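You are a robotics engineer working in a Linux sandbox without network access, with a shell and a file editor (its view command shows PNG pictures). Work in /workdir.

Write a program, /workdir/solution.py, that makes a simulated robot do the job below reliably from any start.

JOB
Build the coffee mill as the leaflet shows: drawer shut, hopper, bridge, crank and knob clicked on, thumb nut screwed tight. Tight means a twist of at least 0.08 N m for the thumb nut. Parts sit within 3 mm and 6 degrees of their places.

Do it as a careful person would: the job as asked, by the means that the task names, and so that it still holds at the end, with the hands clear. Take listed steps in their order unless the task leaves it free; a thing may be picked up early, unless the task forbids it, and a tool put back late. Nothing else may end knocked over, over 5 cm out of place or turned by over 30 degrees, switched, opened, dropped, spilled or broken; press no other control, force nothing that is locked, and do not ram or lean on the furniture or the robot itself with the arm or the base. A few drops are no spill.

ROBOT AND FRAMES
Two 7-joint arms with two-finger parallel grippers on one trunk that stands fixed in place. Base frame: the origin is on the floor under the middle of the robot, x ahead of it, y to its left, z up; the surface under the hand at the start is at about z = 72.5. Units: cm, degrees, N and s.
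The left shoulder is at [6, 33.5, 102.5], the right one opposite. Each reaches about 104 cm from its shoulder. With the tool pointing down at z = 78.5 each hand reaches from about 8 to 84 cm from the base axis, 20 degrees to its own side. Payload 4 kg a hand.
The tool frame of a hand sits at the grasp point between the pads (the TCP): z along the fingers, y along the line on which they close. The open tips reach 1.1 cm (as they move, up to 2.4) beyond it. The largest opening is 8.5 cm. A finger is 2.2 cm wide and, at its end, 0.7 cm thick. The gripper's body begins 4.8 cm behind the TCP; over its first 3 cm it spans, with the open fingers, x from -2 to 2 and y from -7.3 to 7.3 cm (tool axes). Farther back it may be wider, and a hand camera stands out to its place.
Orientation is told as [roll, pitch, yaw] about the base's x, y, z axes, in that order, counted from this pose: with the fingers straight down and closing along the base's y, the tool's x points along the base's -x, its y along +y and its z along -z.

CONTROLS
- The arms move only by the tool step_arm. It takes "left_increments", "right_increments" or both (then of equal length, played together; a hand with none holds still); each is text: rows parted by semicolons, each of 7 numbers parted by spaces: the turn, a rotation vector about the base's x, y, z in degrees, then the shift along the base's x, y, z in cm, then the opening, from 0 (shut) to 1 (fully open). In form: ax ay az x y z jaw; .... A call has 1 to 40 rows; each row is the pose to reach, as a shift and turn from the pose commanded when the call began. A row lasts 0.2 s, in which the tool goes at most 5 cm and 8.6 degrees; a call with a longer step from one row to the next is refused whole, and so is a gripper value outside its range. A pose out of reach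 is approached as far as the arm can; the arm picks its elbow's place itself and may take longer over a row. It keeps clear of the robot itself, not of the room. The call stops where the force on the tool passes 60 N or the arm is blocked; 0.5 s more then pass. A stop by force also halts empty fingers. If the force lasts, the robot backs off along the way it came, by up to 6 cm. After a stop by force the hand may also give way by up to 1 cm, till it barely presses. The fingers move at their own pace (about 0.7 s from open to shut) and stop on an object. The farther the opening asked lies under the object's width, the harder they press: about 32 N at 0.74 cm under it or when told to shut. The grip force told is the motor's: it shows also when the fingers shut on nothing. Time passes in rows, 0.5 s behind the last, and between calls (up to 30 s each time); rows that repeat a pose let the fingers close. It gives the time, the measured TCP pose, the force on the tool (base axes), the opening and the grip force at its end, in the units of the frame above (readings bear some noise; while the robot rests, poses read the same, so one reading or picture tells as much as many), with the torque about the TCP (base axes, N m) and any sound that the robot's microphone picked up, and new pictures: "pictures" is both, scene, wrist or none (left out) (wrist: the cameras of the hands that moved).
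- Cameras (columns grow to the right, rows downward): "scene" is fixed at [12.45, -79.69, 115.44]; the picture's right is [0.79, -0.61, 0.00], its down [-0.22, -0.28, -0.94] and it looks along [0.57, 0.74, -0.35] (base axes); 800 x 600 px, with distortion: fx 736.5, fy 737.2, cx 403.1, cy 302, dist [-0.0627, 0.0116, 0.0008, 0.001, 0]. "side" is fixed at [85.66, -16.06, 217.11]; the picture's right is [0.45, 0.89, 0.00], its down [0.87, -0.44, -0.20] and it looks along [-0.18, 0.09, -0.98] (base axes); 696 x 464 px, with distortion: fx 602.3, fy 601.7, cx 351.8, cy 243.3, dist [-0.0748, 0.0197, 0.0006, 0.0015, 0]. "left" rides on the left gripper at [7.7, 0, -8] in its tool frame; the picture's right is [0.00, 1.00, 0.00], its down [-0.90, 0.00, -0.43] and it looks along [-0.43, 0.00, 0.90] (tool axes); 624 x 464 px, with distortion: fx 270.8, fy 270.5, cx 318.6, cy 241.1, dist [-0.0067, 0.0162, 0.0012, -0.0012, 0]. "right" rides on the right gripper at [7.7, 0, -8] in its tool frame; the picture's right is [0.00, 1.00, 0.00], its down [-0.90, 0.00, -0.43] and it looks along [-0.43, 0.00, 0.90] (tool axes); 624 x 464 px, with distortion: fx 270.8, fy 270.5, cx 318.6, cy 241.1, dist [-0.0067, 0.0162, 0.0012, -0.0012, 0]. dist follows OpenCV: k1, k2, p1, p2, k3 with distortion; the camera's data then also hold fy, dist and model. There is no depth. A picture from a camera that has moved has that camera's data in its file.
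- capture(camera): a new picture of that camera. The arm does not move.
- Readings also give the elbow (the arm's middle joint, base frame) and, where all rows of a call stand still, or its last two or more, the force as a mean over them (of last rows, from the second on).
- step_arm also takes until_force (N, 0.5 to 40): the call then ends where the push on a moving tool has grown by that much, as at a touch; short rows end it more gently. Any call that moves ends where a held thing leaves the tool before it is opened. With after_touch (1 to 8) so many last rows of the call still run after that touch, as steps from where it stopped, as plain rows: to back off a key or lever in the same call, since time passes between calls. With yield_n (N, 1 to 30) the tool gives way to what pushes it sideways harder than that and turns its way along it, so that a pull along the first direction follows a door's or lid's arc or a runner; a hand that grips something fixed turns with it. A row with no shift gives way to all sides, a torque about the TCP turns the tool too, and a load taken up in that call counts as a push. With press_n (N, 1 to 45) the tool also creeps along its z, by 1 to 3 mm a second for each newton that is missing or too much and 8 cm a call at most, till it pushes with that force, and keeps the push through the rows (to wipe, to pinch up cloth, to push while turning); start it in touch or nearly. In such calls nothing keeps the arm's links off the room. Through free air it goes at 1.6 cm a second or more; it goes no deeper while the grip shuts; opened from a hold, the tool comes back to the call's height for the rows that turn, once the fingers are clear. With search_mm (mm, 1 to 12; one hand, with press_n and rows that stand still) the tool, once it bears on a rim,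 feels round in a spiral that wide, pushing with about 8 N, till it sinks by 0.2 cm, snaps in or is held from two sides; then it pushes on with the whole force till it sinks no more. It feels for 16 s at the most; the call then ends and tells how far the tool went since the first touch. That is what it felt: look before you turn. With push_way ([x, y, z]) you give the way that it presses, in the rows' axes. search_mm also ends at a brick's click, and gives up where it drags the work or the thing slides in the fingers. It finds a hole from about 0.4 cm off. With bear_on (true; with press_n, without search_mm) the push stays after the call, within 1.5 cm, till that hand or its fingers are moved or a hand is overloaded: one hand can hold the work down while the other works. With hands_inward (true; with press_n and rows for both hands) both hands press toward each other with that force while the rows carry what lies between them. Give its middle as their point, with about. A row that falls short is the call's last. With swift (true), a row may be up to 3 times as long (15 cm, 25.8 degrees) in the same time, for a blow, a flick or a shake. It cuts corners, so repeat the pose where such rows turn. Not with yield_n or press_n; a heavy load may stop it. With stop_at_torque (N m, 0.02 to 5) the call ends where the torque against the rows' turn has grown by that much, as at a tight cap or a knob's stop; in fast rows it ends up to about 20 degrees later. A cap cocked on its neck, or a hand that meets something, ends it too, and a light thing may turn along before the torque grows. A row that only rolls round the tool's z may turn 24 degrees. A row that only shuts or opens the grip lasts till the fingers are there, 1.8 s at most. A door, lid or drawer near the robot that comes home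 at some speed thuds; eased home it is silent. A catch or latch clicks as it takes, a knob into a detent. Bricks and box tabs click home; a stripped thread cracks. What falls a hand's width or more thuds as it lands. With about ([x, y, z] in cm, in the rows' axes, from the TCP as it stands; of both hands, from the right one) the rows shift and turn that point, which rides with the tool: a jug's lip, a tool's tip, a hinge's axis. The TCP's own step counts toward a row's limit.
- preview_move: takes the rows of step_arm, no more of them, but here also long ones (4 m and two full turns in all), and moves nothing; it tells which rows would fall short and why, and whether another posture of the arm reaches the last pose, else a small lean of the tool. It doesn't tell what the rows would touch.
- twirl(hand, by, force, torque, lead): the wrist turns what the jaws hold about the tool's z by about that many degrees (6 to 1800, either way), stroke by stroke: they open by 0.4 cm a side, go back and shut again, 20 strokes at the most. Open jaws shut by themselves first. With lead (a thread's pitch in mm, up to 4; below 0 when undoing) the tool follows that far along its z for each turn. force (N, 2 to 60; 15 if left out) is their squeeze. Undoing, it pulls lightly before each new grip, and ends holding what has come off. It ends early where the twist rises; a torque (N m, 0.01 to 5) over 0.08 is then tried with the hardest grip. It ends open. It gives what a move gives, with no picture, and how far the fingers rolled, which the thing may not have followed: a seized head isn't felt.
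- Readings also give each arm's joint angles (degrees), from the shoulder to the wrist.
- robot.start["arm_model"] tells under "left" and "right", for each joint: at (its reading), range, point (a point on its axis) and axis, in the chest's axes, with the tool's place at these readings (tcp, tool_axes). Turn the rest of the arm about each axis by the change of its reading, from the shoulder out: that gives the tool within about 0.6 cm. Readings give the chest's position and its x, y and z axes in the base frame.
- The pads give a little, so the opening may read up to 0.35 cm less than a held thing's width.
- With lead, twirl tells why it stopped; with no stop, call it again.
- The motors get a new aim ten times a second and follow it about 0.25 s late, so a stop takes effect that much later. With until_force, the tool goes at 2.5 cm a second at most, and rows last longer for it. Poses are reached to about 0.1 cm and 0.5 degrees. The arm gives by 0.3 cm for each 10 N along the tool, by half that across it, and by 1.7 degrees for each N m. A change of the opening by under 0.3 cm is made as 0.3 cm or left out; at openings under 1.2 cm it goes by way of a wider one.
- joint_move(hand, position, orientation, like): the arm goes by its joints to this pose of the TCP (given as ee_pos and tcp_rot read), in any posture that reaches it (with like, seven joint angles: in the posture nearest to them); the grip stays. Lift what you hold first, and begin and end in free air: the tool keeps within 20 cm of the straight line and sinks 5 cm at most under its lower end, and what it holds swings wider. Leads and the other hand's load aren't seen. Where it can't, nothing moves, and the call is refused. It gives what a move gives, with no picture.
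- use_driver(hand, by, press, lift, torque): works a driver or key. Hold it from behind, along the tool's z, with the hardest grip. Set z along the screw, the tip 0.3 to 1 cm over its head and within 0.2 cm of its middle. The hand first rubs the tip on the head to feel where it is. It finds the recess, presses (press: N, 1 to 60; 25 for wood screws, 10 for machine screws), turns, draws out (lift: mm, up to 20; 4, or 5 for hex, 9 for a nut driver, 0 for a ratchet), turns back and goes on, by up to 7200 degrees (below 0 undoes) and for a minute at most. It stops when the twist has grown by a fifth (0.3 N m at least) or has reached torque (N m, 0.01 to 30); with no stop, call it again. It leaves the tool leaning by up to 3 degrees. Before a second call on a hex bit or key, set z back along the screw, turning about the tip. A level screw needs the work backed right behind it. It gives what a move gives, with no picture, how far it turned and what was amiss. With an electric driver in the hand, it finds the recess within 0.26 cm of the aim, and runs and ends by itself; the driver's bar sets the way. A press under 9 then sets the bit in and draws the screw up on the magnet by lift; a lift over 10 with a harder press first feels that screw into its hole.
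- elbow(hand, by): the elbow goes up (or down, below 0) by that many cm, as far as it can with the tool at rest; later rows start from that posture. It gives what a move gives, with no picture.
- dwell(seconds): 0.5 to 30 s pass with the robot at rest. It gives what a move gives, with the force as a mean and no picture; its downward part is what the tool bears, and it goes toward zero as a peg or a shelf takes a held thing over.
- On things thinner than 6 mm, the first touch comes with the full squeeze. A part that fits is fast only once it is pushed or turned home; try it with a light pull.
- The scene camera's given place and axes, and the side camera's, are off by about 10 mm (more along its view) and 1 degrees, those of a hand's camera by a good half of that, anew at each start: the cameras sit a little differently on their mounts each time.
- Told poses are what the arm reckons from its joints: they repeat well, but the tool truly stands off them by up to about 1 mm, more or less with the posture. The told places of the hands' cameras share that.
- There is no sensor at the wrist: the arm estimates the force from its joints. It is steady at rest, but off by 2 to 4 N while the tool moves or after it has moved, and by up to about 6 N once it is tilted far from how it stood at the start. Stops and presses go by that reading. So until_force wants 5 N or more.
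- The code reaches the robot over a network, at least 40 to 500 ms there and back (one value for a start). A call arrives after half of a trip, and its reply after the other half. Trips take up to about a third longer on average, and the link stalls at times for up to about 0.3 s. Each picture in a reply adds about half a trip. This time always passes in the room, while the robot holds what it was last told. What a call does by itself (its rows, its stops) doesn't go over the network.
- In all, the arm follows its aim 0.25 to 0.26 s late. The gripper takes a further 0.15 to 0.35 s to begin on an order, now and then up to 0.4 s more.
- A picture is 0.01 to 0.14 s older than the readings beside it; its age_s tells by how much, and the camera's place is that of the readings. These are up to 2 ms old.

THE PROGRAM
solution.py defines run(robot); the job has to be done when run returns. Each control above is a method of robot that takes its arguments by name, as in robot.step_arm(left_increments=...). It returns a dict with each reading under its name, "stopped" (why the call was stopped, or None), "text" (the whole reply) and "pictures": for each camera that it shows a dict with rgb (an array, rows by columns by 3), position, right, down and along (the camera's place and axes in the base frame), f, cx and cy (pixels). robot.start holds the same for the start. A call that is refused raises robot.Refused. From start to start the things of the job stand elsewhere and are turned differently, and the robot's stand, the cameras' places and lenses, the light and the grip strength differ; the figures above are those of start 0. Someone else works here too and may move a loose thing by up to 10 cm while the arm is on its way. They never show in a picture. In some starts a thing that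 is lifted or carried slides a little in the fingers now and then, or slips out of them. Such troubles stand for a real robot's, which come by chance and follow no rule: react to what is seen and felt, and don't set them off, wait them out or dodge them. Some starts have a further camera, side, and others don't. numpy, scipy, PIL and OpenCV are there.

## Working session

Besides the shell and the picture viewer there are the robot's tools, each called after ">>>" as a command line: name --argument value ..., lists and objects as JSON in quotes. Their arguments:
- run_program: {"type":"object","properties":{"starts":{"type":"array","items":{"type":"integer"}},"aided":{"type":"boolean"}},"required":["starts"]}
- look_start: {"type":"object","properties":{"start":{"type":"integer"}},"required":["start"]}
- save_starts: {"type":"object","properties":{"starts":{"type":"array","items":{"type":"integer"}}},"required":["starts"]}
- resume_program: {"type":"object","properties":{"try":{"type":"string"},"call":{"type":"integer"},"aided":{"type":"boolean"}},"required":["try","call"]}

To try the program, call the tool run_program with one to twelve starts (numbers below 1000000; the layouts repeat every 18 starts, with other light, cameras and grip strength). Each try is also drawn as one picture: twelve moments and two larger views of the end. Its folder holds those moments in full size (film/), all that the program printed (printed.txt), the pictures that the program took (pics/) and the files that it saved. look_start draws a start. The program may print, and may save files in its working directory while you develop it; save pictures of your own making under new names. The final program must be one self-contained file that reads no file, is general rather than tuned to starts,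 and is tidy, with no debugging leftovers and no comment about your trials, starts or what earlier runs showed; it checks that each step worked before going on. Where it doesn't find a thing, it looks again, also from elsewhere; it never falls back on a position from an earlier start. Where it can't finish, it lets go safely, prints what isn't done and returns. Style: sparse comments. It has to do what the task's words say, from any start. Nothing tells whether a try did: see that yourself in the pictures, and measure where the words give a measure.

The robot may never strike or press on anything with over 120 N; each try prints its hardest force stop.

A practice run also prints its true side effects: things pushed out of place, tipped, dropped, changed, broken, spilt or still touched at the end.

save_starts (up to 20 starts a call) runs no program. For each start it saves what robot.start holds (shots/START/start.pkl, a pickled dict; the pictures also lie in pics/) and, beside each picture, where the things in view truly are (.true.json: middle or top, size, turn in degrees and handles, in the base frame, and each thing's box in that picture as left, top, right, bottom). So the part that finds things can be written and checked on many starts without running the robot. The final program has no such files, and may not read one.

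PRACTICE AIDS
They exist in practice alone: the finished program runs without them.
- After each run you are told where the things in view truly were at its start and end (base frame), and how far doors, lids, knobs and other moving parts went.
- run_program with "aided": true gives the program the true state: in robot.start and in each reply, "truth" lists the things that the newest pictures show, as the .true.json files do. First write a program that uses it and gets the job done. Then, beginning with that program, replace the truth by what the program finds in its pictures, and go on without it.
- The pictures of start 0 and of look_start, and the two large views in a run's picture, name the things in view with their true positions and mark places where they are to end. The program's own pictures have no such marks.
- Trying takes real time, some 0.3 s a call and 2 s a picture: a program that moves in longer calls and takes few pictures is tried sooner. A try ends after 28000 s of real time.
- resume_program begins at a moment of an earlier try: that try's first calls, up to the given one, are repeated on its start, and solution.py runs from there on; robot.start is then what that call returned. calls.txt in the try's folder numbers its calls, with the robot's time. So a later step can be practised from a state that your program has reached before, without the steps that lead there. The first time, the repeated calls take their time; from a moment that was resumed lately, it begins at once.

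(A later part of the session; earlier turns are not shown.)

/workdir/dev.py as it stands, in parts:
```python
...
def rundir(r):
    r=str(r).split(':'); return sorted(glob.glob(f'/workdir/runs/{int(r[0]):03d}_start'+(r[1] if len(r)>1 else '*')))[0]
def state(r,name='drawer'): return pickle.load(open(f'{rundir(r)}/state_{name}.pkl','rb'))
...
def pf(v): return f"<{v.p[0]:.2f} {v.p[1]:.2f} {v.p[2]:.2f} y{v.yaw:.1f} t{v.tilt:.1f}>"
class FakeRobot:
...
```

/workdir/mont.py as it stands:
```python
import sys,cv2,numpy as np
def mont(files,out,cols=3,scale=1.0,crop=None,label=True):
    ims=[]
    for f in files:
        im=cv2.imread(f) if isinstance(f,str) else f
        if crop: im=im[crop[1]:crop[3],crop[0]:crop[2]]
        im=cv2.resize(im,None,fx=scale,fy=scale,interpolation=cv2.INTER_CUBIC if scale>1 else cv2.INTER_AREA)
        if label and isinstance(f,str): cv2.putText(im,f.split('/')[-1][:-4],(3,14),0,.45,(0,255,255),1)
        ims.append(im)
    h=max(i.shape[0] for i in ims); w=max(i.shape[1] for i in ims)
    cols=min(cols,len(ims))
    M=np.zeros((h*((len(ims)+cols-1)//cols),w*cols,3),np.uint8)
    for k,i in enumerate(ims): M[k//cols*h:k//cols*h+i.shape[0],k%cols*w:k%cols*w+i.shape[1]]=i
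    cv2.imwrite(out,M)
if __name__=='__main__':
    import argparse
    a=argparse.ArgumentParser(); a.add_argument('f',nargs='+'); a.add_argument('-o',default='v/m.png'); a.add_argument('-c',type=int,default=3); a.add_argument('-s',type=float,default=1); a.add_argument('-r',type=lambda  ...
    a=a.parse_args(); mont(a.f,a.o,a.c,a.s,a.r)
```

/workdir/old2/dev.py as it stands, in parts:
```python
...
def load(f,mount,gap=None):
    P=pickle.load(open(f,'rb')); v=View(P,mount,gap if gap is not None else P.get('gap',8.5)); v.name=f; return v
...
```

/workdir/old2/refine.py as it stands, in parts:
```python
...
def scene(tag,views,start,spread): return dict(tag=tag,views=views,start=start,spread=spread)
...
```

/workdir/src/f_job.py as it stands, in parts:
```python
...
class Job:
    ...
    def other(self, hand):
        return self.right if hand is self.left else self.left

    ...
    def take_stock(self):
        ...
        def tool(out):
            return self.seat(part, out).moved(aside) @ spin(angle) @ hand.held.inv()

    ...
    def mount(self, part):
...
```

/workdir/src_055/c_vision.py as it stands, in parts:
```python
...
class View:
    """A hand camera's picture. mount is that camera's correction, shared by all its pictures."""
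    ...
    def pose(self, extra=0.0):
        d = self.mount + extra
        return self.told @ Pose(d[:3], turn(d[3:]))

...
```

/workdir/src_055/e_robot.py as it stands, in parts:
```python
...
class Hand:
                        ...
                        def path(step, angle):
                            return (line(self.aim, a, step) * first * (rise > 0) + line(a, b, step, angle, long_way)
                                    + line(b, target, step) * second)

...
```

View /workdir/runs/056_start305/film.png

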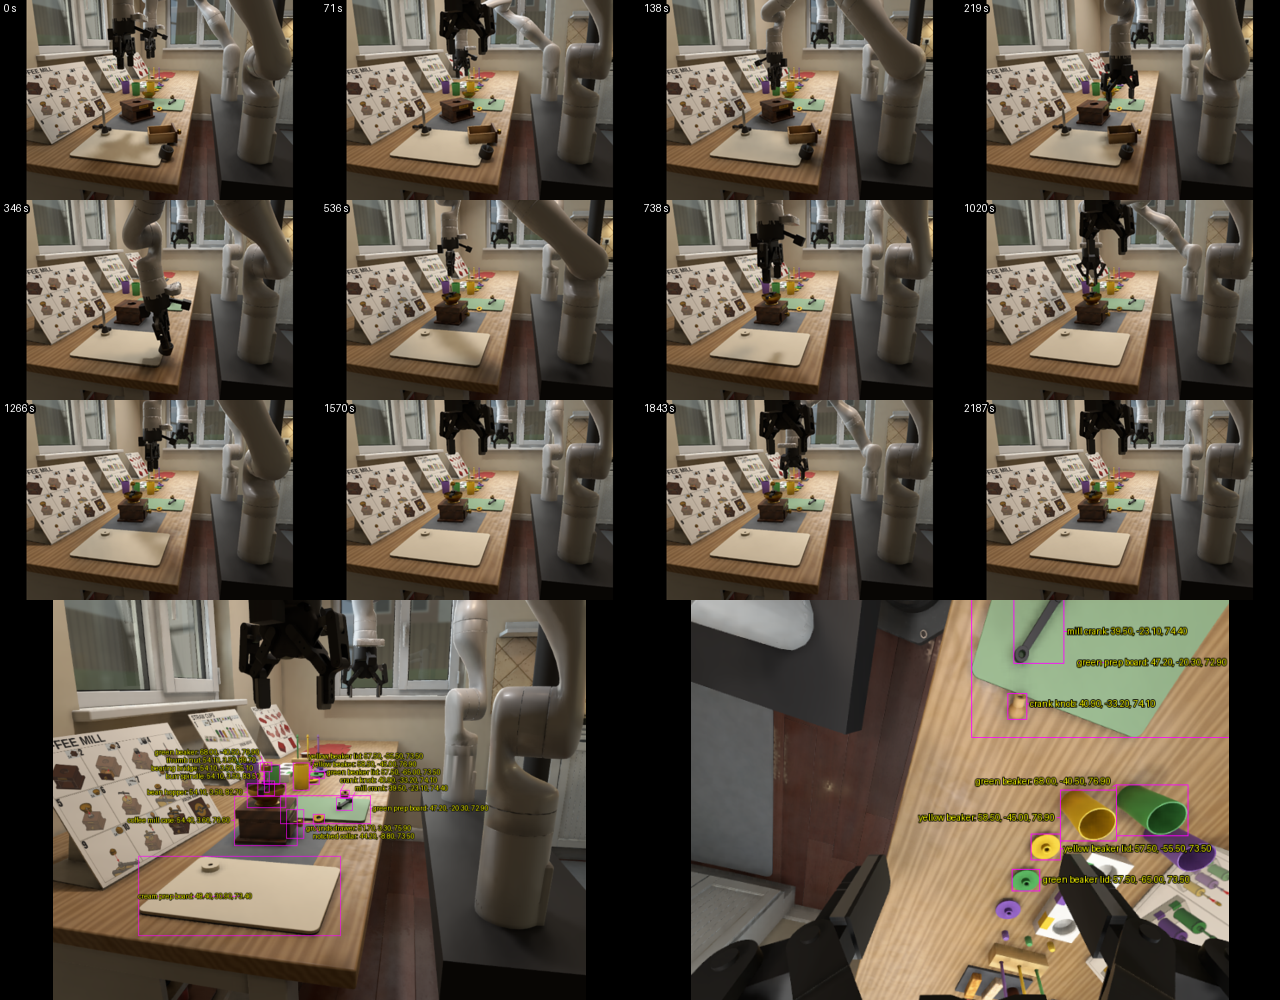

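```bash
cd /workdir && cat >> dev.py <<'E'
def pics(r):
    import os
    return [(int(os.path.basename(f).split('_')[0]),os.path.basename(f).split('_')[1][:-5]) for f in sorted(glob.glob(rundir(r)+'/pics/*.json'),key=lambda f:int(os.path.basename(f).split('_')[0])) if 'true' not in f and not os.path.basename(f).startswith('000')]
def picview(r,n,job,gap=8.5):
    import json
    f=glob.glob(rundir(r)+f'/pics/{n:03d}_*.png')[0]; P=json.load(open(f[:-3]+'json')); P['rgb']=cv2.imread(f)[:,:,::-1].copy()
    v=View(P,job.hands['right' in f].mount,gap); v.rgb=P['rgb']; v.n=n; return v
def replay_stock(r):
    start=state('54:228')['start']; job=Job(FakeRobot(start)); it=iter(pics(r))
    def nxt(hand):
        n,h=next(it); assert h==hand.name,(n,h); return picview(r,n,job)
    job.overview=lambda hand:[nxt(job.use(hand)) for _ in range(4)]
    job.board_views=lambda hand:[nxt(job.use(hand)) for _ in range(4)]
    for h in job.hands: h.survey=lambda p,d,angles,h=h:[nxt(h) for _ in angles]
    def use(hand):
        hand.parked=False; job.other(hand).parked=True; return hand
    job.use=use; job.take_stock()
    s={'start':start,'poses':[t.pose and (t.pose.p,t.pose.R) for t in job.scene.things],'hands':[(h.mount.copy(),) for h in job.hands]}
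    pickle.dump(s,open(rundir(r)+'/state_drawer.pkl','wb')); return job
E
cat > t4.py <<'E'
from dev import *
job=replay_stock('56:305')
print([h.mount for h in job.hands])
for p in job.parts: print(p.name,p.pose and (pf(p.pose),p.middle))
import json
for n,h in pics('56:305'):
    if 280<n<480:
        v=picview('56:305',n,job); c=v.told; hit=c.p+c.R[:,2]*(c.p[2]-73.5)/-c.R[2,2]
        print(n,h[0],np.round(v.tool.p,0).astype(int),np.round(hit[:2]).astype(int),end=' | ')
E
OMP_NUM_THREADS=1 python t4.py
```

```text
[array([ 0.73,  0.48, -0.96, -0.42, -0.38, -0.04]), array([-0.46,  0.21,  0.17,  0.73,  0.19,  0.36])]
case ('<52.63 3.10 72.50 y-129.7 t0.0>', array([52.85,  2.92, 76.6 ]))
drawer ('<32.07 23.23 73.33 y-70.3 t1.2>', array([35.07, 24.33, 75.45]))
ring ('<32.32 36.24 72.37 y11.8 t4.4>', array([32.23, 36.17, 73.87]))
spindle ('<58.43 25.33 73.40 y3.1 t0.4>', array([58.43, 25.37, 78.97]))
hopper ('<56.66 -32.32 72.26 y-0.4 t1.7>', array([ 56.62, -32.37,  74.26]))
bridge ('<62.75 20.18 72.84 y161.6 t4.2>', array([62.82, 20.14, 73.88]))
collar ('<57.49 -14.67 73.41 y-0.4 t0.9>', array([ 57.5 , -14.67,  73.81]))
crank ('<38.66 -26.91 72.99 y76.5 t0.6>', array([ 39.55, -23.24,  74.06]))
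nut ('<44.69 -9.00 72.32 y-15.3 t0.4>', array([44.69, -9.  , 73.21]))
knob ('<41.03 -31.62 73.25 y-85.8 t78.1>', array([ 41.16, -33.32,  73.61]))
289 r [53  7 94] [59  5] | 291 r [54  7 94] [52  2] | 296 l [62 20 84] [63 20] | 298 l [63 19 84] [63 20] | 301 l [63 20 81] [63 20] | 306 l [54 17 93] [54 22] | 308 l [54  6 93] [54 12] | 316 l [54  6 95] [51 12] | 318 l [53  7 95] [60  8] | 328 l [54  6 95] [52 12] | 331 l [53  6 95] [60  8] | 335 r [ 58 -15  81] [ 58 -15] | 337 r [ 57 -15  81] [ 57 -15] | 339 r [ 59 -15  92] [ 58 -15] | 341 r [ 59 -10  92] [ 58 -14] | 343 r [ 56 -14  92] [ 57 -15] | 345 r [45 -9 80] [44 -9] | 348 r [ 44 -10  80] [44 -9] | 350 r [ 57 -15  81] [ 57 -15] | 352 r [ 58 -15  81] [ 57 -15] | 354 r [ 42 -36  98] [ 50 -36] | 356 r [ 58 -36  98] [ 66 -36] | 358 r [ 60 -12  98] [ 68 -12] | 360 r [ 42 -12  98] [ 50 -12] | 362 r [ 42 -16  90] [ 41 -20] | 364 r [ 60 -16  90] [ 59 -20] | 366 r [ 56 -19  90] [ 60 -21] | 368 r [ 34 -19  90] [ 38 -21] | 373 l [42 36 98] [50 36] | 375 l [58 36 98] [66 36] | 377 l [60 12 98] [68 12] | 379 l [42 12 98] [50 12] | 381 l [43 27 90] [42 30] | 383 l [61 26 90] [60 30] | 385 l [57 30 90] [61 31] | 387 l [35 30 90] [39 31] | 392 r [ 58 -15  81] [ 58 -15] | 394 r [ 57 -15  81] [ 57 -15] | 396 r [ 57 -55  82] [ 57 -55] | 398 r [ 58 -55  82] [ 58 -55] | 400 r [ 58 -55  82] [ 58 -55] | 402 r [ 57 -55  82] [ 57 -55] | 404 r [ 57 -15  81] [ 57 -15] | 406 r [ 58 -15  81] [ 58 -15] | 409 r [ 57 -15  81] [ 57 -15] | 418 l [48  5 97] [56  7] | 420 l [59  2 97] [53  8] | 425 r [ 58 -15  81] [ 58 -15] | 427 r [ 57 -15  81] [ 57 -15] | 430 r [ 59 -15  92] [ 58 -15] | 432 r [ 59 -10  92] [ 58 -14] | 434 r [ 56 -14  92] [ 57 -15] | 436 r [ 58 -15  81] [ 58 -14] | 438 r [ 57 -15  81] [ 57 -15] | 442 l [70  4 86] [76  3] | 444 l [68  6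 85] [76  3] | 447 l [42 36 98] [50 36] | 449 l [58 36 98] [66 36] | 451 l [60 12 98] [68 12] | 453 l [42 12 98] [50 12] | 455 l [43 26 90] [42 30] | 457 l [61 27 90] [60 31] | 459 l [57 30 90] [61 31] | 461 l [35 30 90] [39 31] | 465 r [ 42 -36  98] [ 50 -36] | 467 r [ 58 -36  98] [ 66 -36] | 469 r [ 60 -12  98] [ 68 -12] | 471 r [ 42 -12  98] [ 50 -12] | 473 r [ 42 -16  90] [ 41 -20] | 475 r [ 60 -16  90] [ 59 -20] | 477 r [ 56 -19  90] [ 60 -21] | 
```

```bash
cd /workdir && md5sum solution.py final_v1.py && cat src/d_scene.py
```

```text
08053f21feba3f4acd7bfa2e105486f1  solution.py
08053f21feba3f4acd7bfa2e105486f1  final_v1.py
from c_vision import *


# ---------------------------------------------------------------- the things on the table

@dataclass(eq=False)
class Thing:
    shape: Shape
    pose: Pose = None
    period: float = 180                # of its symmetry about z; 0 where it is round
    rests: tuple = ((0, 0, 0),)        # turns that give the ways it can lie, the usual one first
    margin: float = 0.1                # the room that it is given
    slew: float = 180                  # how far it may be turned from facing the robot

    @property
    def middle(self):
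        return self.pose @ self.shape.middle

    def spins(self, step):
        return np.arange(0, 360, self.period or step)

    def lying(self, rest):
        """The thing, turned like that, on z = 0 with its middle over the origin."""
        R = turn(rest)
        return Pose(-R @ self.shape.middle * (1, 1, 0) - UP * (self.shape.points @ R[2]).min(), R)

    def attitudes(self, rest, step):
        pose = self.lying(rest)
        angles = np.arange(0, max(self.period, 1) if abs(pose.R[2, 2]) > 0.99 else 360, step)
        return [spin(angle) @ pose for angle in angles if abs(wrap(angle)) <= self.slew]


@dataclass
class Hold:
    point: tuple                       # between the pads
    width: float
    depths: tuple                      # how far the finger tips may reach past that point
    stance: tuple = (0, 0, 0)          # the hand's turn from pointing down and closing along y
    pitch: float = 0.0                 # the best lean about the closing line
    spread: float = 1.8                # how much wider the fingers open
    flip: float = 0.0                  # the cost of turning the camera to the other side

    @property
    def opening(self):
        return min(OPEN, self.width + self.spread)


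@dataclass(eq=False)
class Part(Thing):
    name: str = ""
    side: int = 0                      # the half of the table that is searched first
    holds: tuple = ()                  # the one that takes it to its seat, then one that sets it upright
    seat: tuple = (0, 0, 0)            # its place, in the case's frame
    way: tuple = (0, 0, 1)             # the direction that it comes from
    entry: float = 0.0                 # how far from its seat it is free of the mill
    slack: float = 0.45                # how far from its seat it may rest before it is pushed or turned home
    snap: tuple = None                 # the gap and the height of the finger tips that press it home
    sure: float = 0.5                  # the match that ends a search for it
    last: Pose = None                  # where it was before it got lost
    misses: int = 0                    # how often it has caught on the way in

    def grips(self):
        """Costs, holds and tool poses in the part's frame."""
        for rank, hold in enumerate(self.holds):
            flips = (0, 180) if self.period == 360 or norm(hold.point[:2]) else (0,)
            for angle, flip, pitch, depth in grid(self.spins(15), flips, np.arange(-165, 181, 15), hold.depths):
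                R = turn(hold.stance) @ turn((0, 0, flip)) @ turn((0, pitch, 0)) @ TOOL_DOWN
                cost = 3 * rank + abs(pitch - hold.pitch) / 15 + 3 * (hold.depths[0] - depth) + max(0, -pitch) / 40 + hold.flip * (flip > 0)
                yield cost, hold, spin(angle) @ Pose(hold.point, R).backed(tip_reach(hold.width) - depth)


def make_parts():
    upright, sideways, upturned, flanks = (0, 0, 0), (0, 90, 0), (180, 0, 0), ((90, 0, 0), (-90, 0, 0))
    low = (0.5, 0.3, 0.1, -0.1)
    return [
        Part(CASE, name="case", period=90, holds=[Hold((0, -4.05, 7.3), 4.0, (0.8,), spread=2.2)]),
        Part(DRAWER, name="drawer", side=1, period=360, seat=(0, -5.36, 1.2), way=(0, -1, 0), entry=9.6, slack=6.5, sure=0.42,
             holds=[Hold((0, 1.6, 2.0), 7.4, (0.8,), stance=(0, 0, -90), flip=2.5)]),
        Part(RING, name="ring", side=1, period=0, rests=(upright, sideways, upturned), seat=(0, 0, 6.2), entry=2.0, slack=0.3,
             holds=[Hold((0, 0, 2.6), 4.06, (0.5, 0.2)), Hold((0, 0, 1.0), 4.06, (0.8, 0.5), pitch=135)]),
        Part(SPINDLE, name="spindle", side=1, period=0, rests=(upright, (0, 96, 0), (0, 35, 0)), seat=(0, 0, 5.4), entry=3.8, slack=0.3,
             sure=0.42, holds=[Hold((0, 0, 8.0), 0.98, (1.0, 0.4, 0.1))]),
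        Part(HOPPER, name="hopper", side=-1, period=0, rests=(upright, (0, 66, 0), upturned), seat=(0, 0, 8.2), entry=8.4, snap=(7.9, 4.0),
             holds=[Hold((0, -4.2, 3.6), 0.4, (0.8,), stance=(5.5, 0, 0)), Hold((0, 0, 0.1), 5.96, (0.6, 0.3), pitch=135)]),
        Part(BRIDGE, name="bridge", side=1, period=180, rests=(upright, flanks[0], upturned), seat=(0, 0, 11.45), entry=5.1, snap=(1.5, 2.08),
             holds=[Hold((0, 0, 1.4), 2.14, (0.85, 0.5, 0.1, -0.3)), Hold((0, 0, 2.58), 2.14, (0.55, 0.35), (0, 0, 90), pitch=75)]),
        Part(COLLAR, name="collar", side=-1, period=0, rests=(upright, sideways), seat=(0, 0, 13.55), entry=3.0, slack=0.35,
             holds=[Hold((0, 0, 0.5), 2.9, (0.3, 0.1, -0.1, -0.3))]),
        Part(CRANK, name="crank", side=-1, period=360, rests=(upright, *flanks, upturned), seat=(0, 0, 14.35), entry=2.2, snap=(1.1, 1.17),
             holds=[Hold((0, 0, 0.7), 1.92, low), Hold((7.7, 0, 2.42), 0.64, (0.35, 0.2), (0, 0, 90), pitch=75)]),
        Part(NUT, name="nut", side=-1, period=0, rests=(upright, sideways, (0, 140, 0)), seat=(0, 0, 15.65), entry=0.95, slack=0.85,
             holds=[Hold((0, 0, 0.7), 2.34, low)]),
        Part(KNOB, name="knob", side=-1, period=0, rests=((0, 78, 0), upright, (0, 120, 0), (0, 160, 0)), seat=(7.7, 0, 15.4), entry=1.2,
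             snap=(0.0, 3.5), holds=[Hold((0, 0, 2.3), 2.68, (0.9, 0.6, 0.3), pitch=60)]),
    ]


def tiles(x, y):
    """The middles of 10 cm squares that reach this far each way."""
    return grid(np.arange(-x, x + 1, 10), np.arange(-y, y + 1, 10))


class Scene:
    def __init__(self, parts):
        self.boards = [Thing(shape, margin=0.0) for shape in BOARDS]
        self.beakers = [Thing(shape, period=0, margin=0.8) for shape in BEAKERS]
        self.leaflet = Thing(LEAFLET, rests=((0, 20, 0),), margin=0.8, slew=35)
        self.socket = Thing(SOCKET)
        self.backdrop, self.supports = self.boards + [self.leaflet], self.boards + parts[:1]
        self.things = self.backdrop + self.beakers + [self.socket] + parts

    def known(self, skip=()):
        return [thing for thing in self.things if thing.pose and thing not in skip]

    def centre(self):
        return np.mean([board.pose.p[:2] for board in self.boards], 0)

    def clearance(self, points, skip=()):
        """How far each point is from the nearest thing, up to a few cm."""
        room = np.full(len(points), 8.0)
        for thing in self.known(skip):
            local = thing.pose.inv() @ points
            near = (np.abs(local - thing.shape.middle) < thing.shape.high - thing.shape.middle + 8).all(1)
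            if near.any():
                room[near] = np.minimum(room[near], -thing.shape.depth(local[near]) - thing.margin)
        return room

    def room(self, points, skip=()):
        return np.minimum(points[:, 2] - TABLE, self.clearance(points, skip))

    def free_ground(self, part):
        """A spot on a board near the part, with as much room as there is."""
        spots = np.concatenate([board.pose @ grid(span(4, 2), span(8, 2), [0.8]) for board in self.boards])
        return spots[np.argmax(self.clearance(spots + UP, [part, *self.boards]) - 0.1 * norm(spots - part.middle))]

    def ground(self, point):
        """The height of the table, the board or the lid under the point."""
        tops = [(TABLE + t.shape.high[2], t) for t in self.supports if t.pose]
        return max([TABLE] + [z for z, t in tops if z < point[2] + 1 and t.shape.depth(t.pose.inv() @ (*point[:2], z - 0.4)) > 0])

    def footing(self, part, pose):
        """One where the pose rests on something, less where it floats or has sunk into things."""
        if self.socket.pose and norm(pose.p - self.socket.pose.p) < 0.6:
            return 1.0
        points = pose @ part.shape.points[::2]
        sunk = next((h for h in span(1.5, 0.1) if self.room(points + (h - 0.2) * UP, [part, self.socket]).min() > -0.25), 1.5)
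        return 0.5 + 0.5 * np.exp(-4 * max(0, abs(sunk) - 0.35) ** 2)

    def open_views(self, views, point, skip):
        """The views without the things that stand between the camera and the point."""
        things = self.known([*skip, *self.backdrop])
        return [view.without([(t.shape, t.pose) for t in things if norm(t.middle - view.told.p) < norm(point - view.told.p) + 1])
                for view in views]

    def detect(self, thing, views, area, rests, height=TABLE):
        """Where the thing may lie within those tiles: poses with their matches, the best first."""
        shape, others = thing.shape, self.known([thing, *self.backdrop])
        views = [view.without([(t.shape, t.pose) for t in others if (t.pose @ t.shape.points)[:, 2].max() > height + 0.6]) for view in views]
        step = min(75 / shape.radius, 30)
        poses = [flat(x, y, height + 0.4) @ pose for rest in rests for pose in thing.attitudes(rest, step) for x, y in area]
        found = []
        for rough in search(shape, poses, grid(np.arange(-4.5, 5), np.arange(-4.5, 5), [0]), views, 4, 8, max(2, 0.6 * shape.radius)):
            turned = [rough.turned((0, 0, a), rough @ shape.middle) for a in span(step / 2, step / 4)]
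            for start in search(shape, turned, grid(span(1, 0.25), span(1, 0.25), (-0.4, 0.4)), views, 2, 1, 0):
                pose = fit(shape, start, views, (1, 1, 0.2, 2, 2, 10), (3, 2, 2))
                if self.clearance(pose @ shape.middle[None], [thing, self.socket, *self.boards]) > -0.6:
                    found.append((pose, match(shape, pose, views)))
        return sorted(found, key=lambda item: -item[1])

    def place(self, thing, views, area):
        """Finds a big thing that stands flat on the table."""
        found = self.detect(thing, views, area, thing.rests)
        if not found:
            raise Trouble("the case, the boards and the leaflet were not all seen")
        pose = found[0][0]
        thing.pose = flat(*pose.p[:2], TABLE, pose.yaw) @ Pose(R=turn(thing.rests[0]))

    def spot(self, thing, views, area, height=TABLE):
        """The thing's pose if it lies there in its usual way, else None."""
        return next((pose for pose, score in self.detect(thing, views, area, thing.rests[:1], height) if score > 0.2), None)

    def refine(self, part, guess, views):
        """The part's pose from close views, and its match; it may lean on a board's edge."""
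        shape, middle = part.shape, guess @ part.shape.middle
        turns = span(30, 6) if part.period or 45 < guess.tilt < 170 else [0]
        shifts = grid(span(1.6, 0.2), span(1.6, 0.2), span(0.4, 0.4))
        starts = search(shape, [guess.turned((0, 0, a), middle) for a in turns], shifts, views, 3, 3, 0.7)
        lean = np.degrees(0.8 / shape.radius)
        starts += [start.turned(turn((0, 0, a)) @ (lean, 0, 0), start @ shape.middle) for start in starts[:1] for a in range(0, 360, 60)]
        pose, score = best_fit(shape, starts + [guess], views)
        ground = self.ground(pose.p)
        if pose.tilt < 6 and abs(pose.p[2] - ground) < 0.3:
            level = fit(shape, flat(*pose.p[:2], ground, pose.yaw), views, LEVEL, (3, 2, 1.5))
            if match(shape, level, views) > score - 0.03:
                return level, score
        return pose, score * self.footing(part, pose)

    def other_rests(self, part, pose, views):
        """The best fits of the part at that place in each of the ways it can lie."""
        middle = pose @ part.shape.middle
        spot = flat(*middle[:2], self.ground(middle))
        for rest in part.rests:
            poses = [spot @ attitude for attitude in part.attitudes(rest, 10)]
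            for start in search(part.shape, poses, grid(span(1.2, 0.3), span(1.2, 0.3), [0]), views, 3, 2, part.shape.radius):
                yield self.refine(part, start, views)
```

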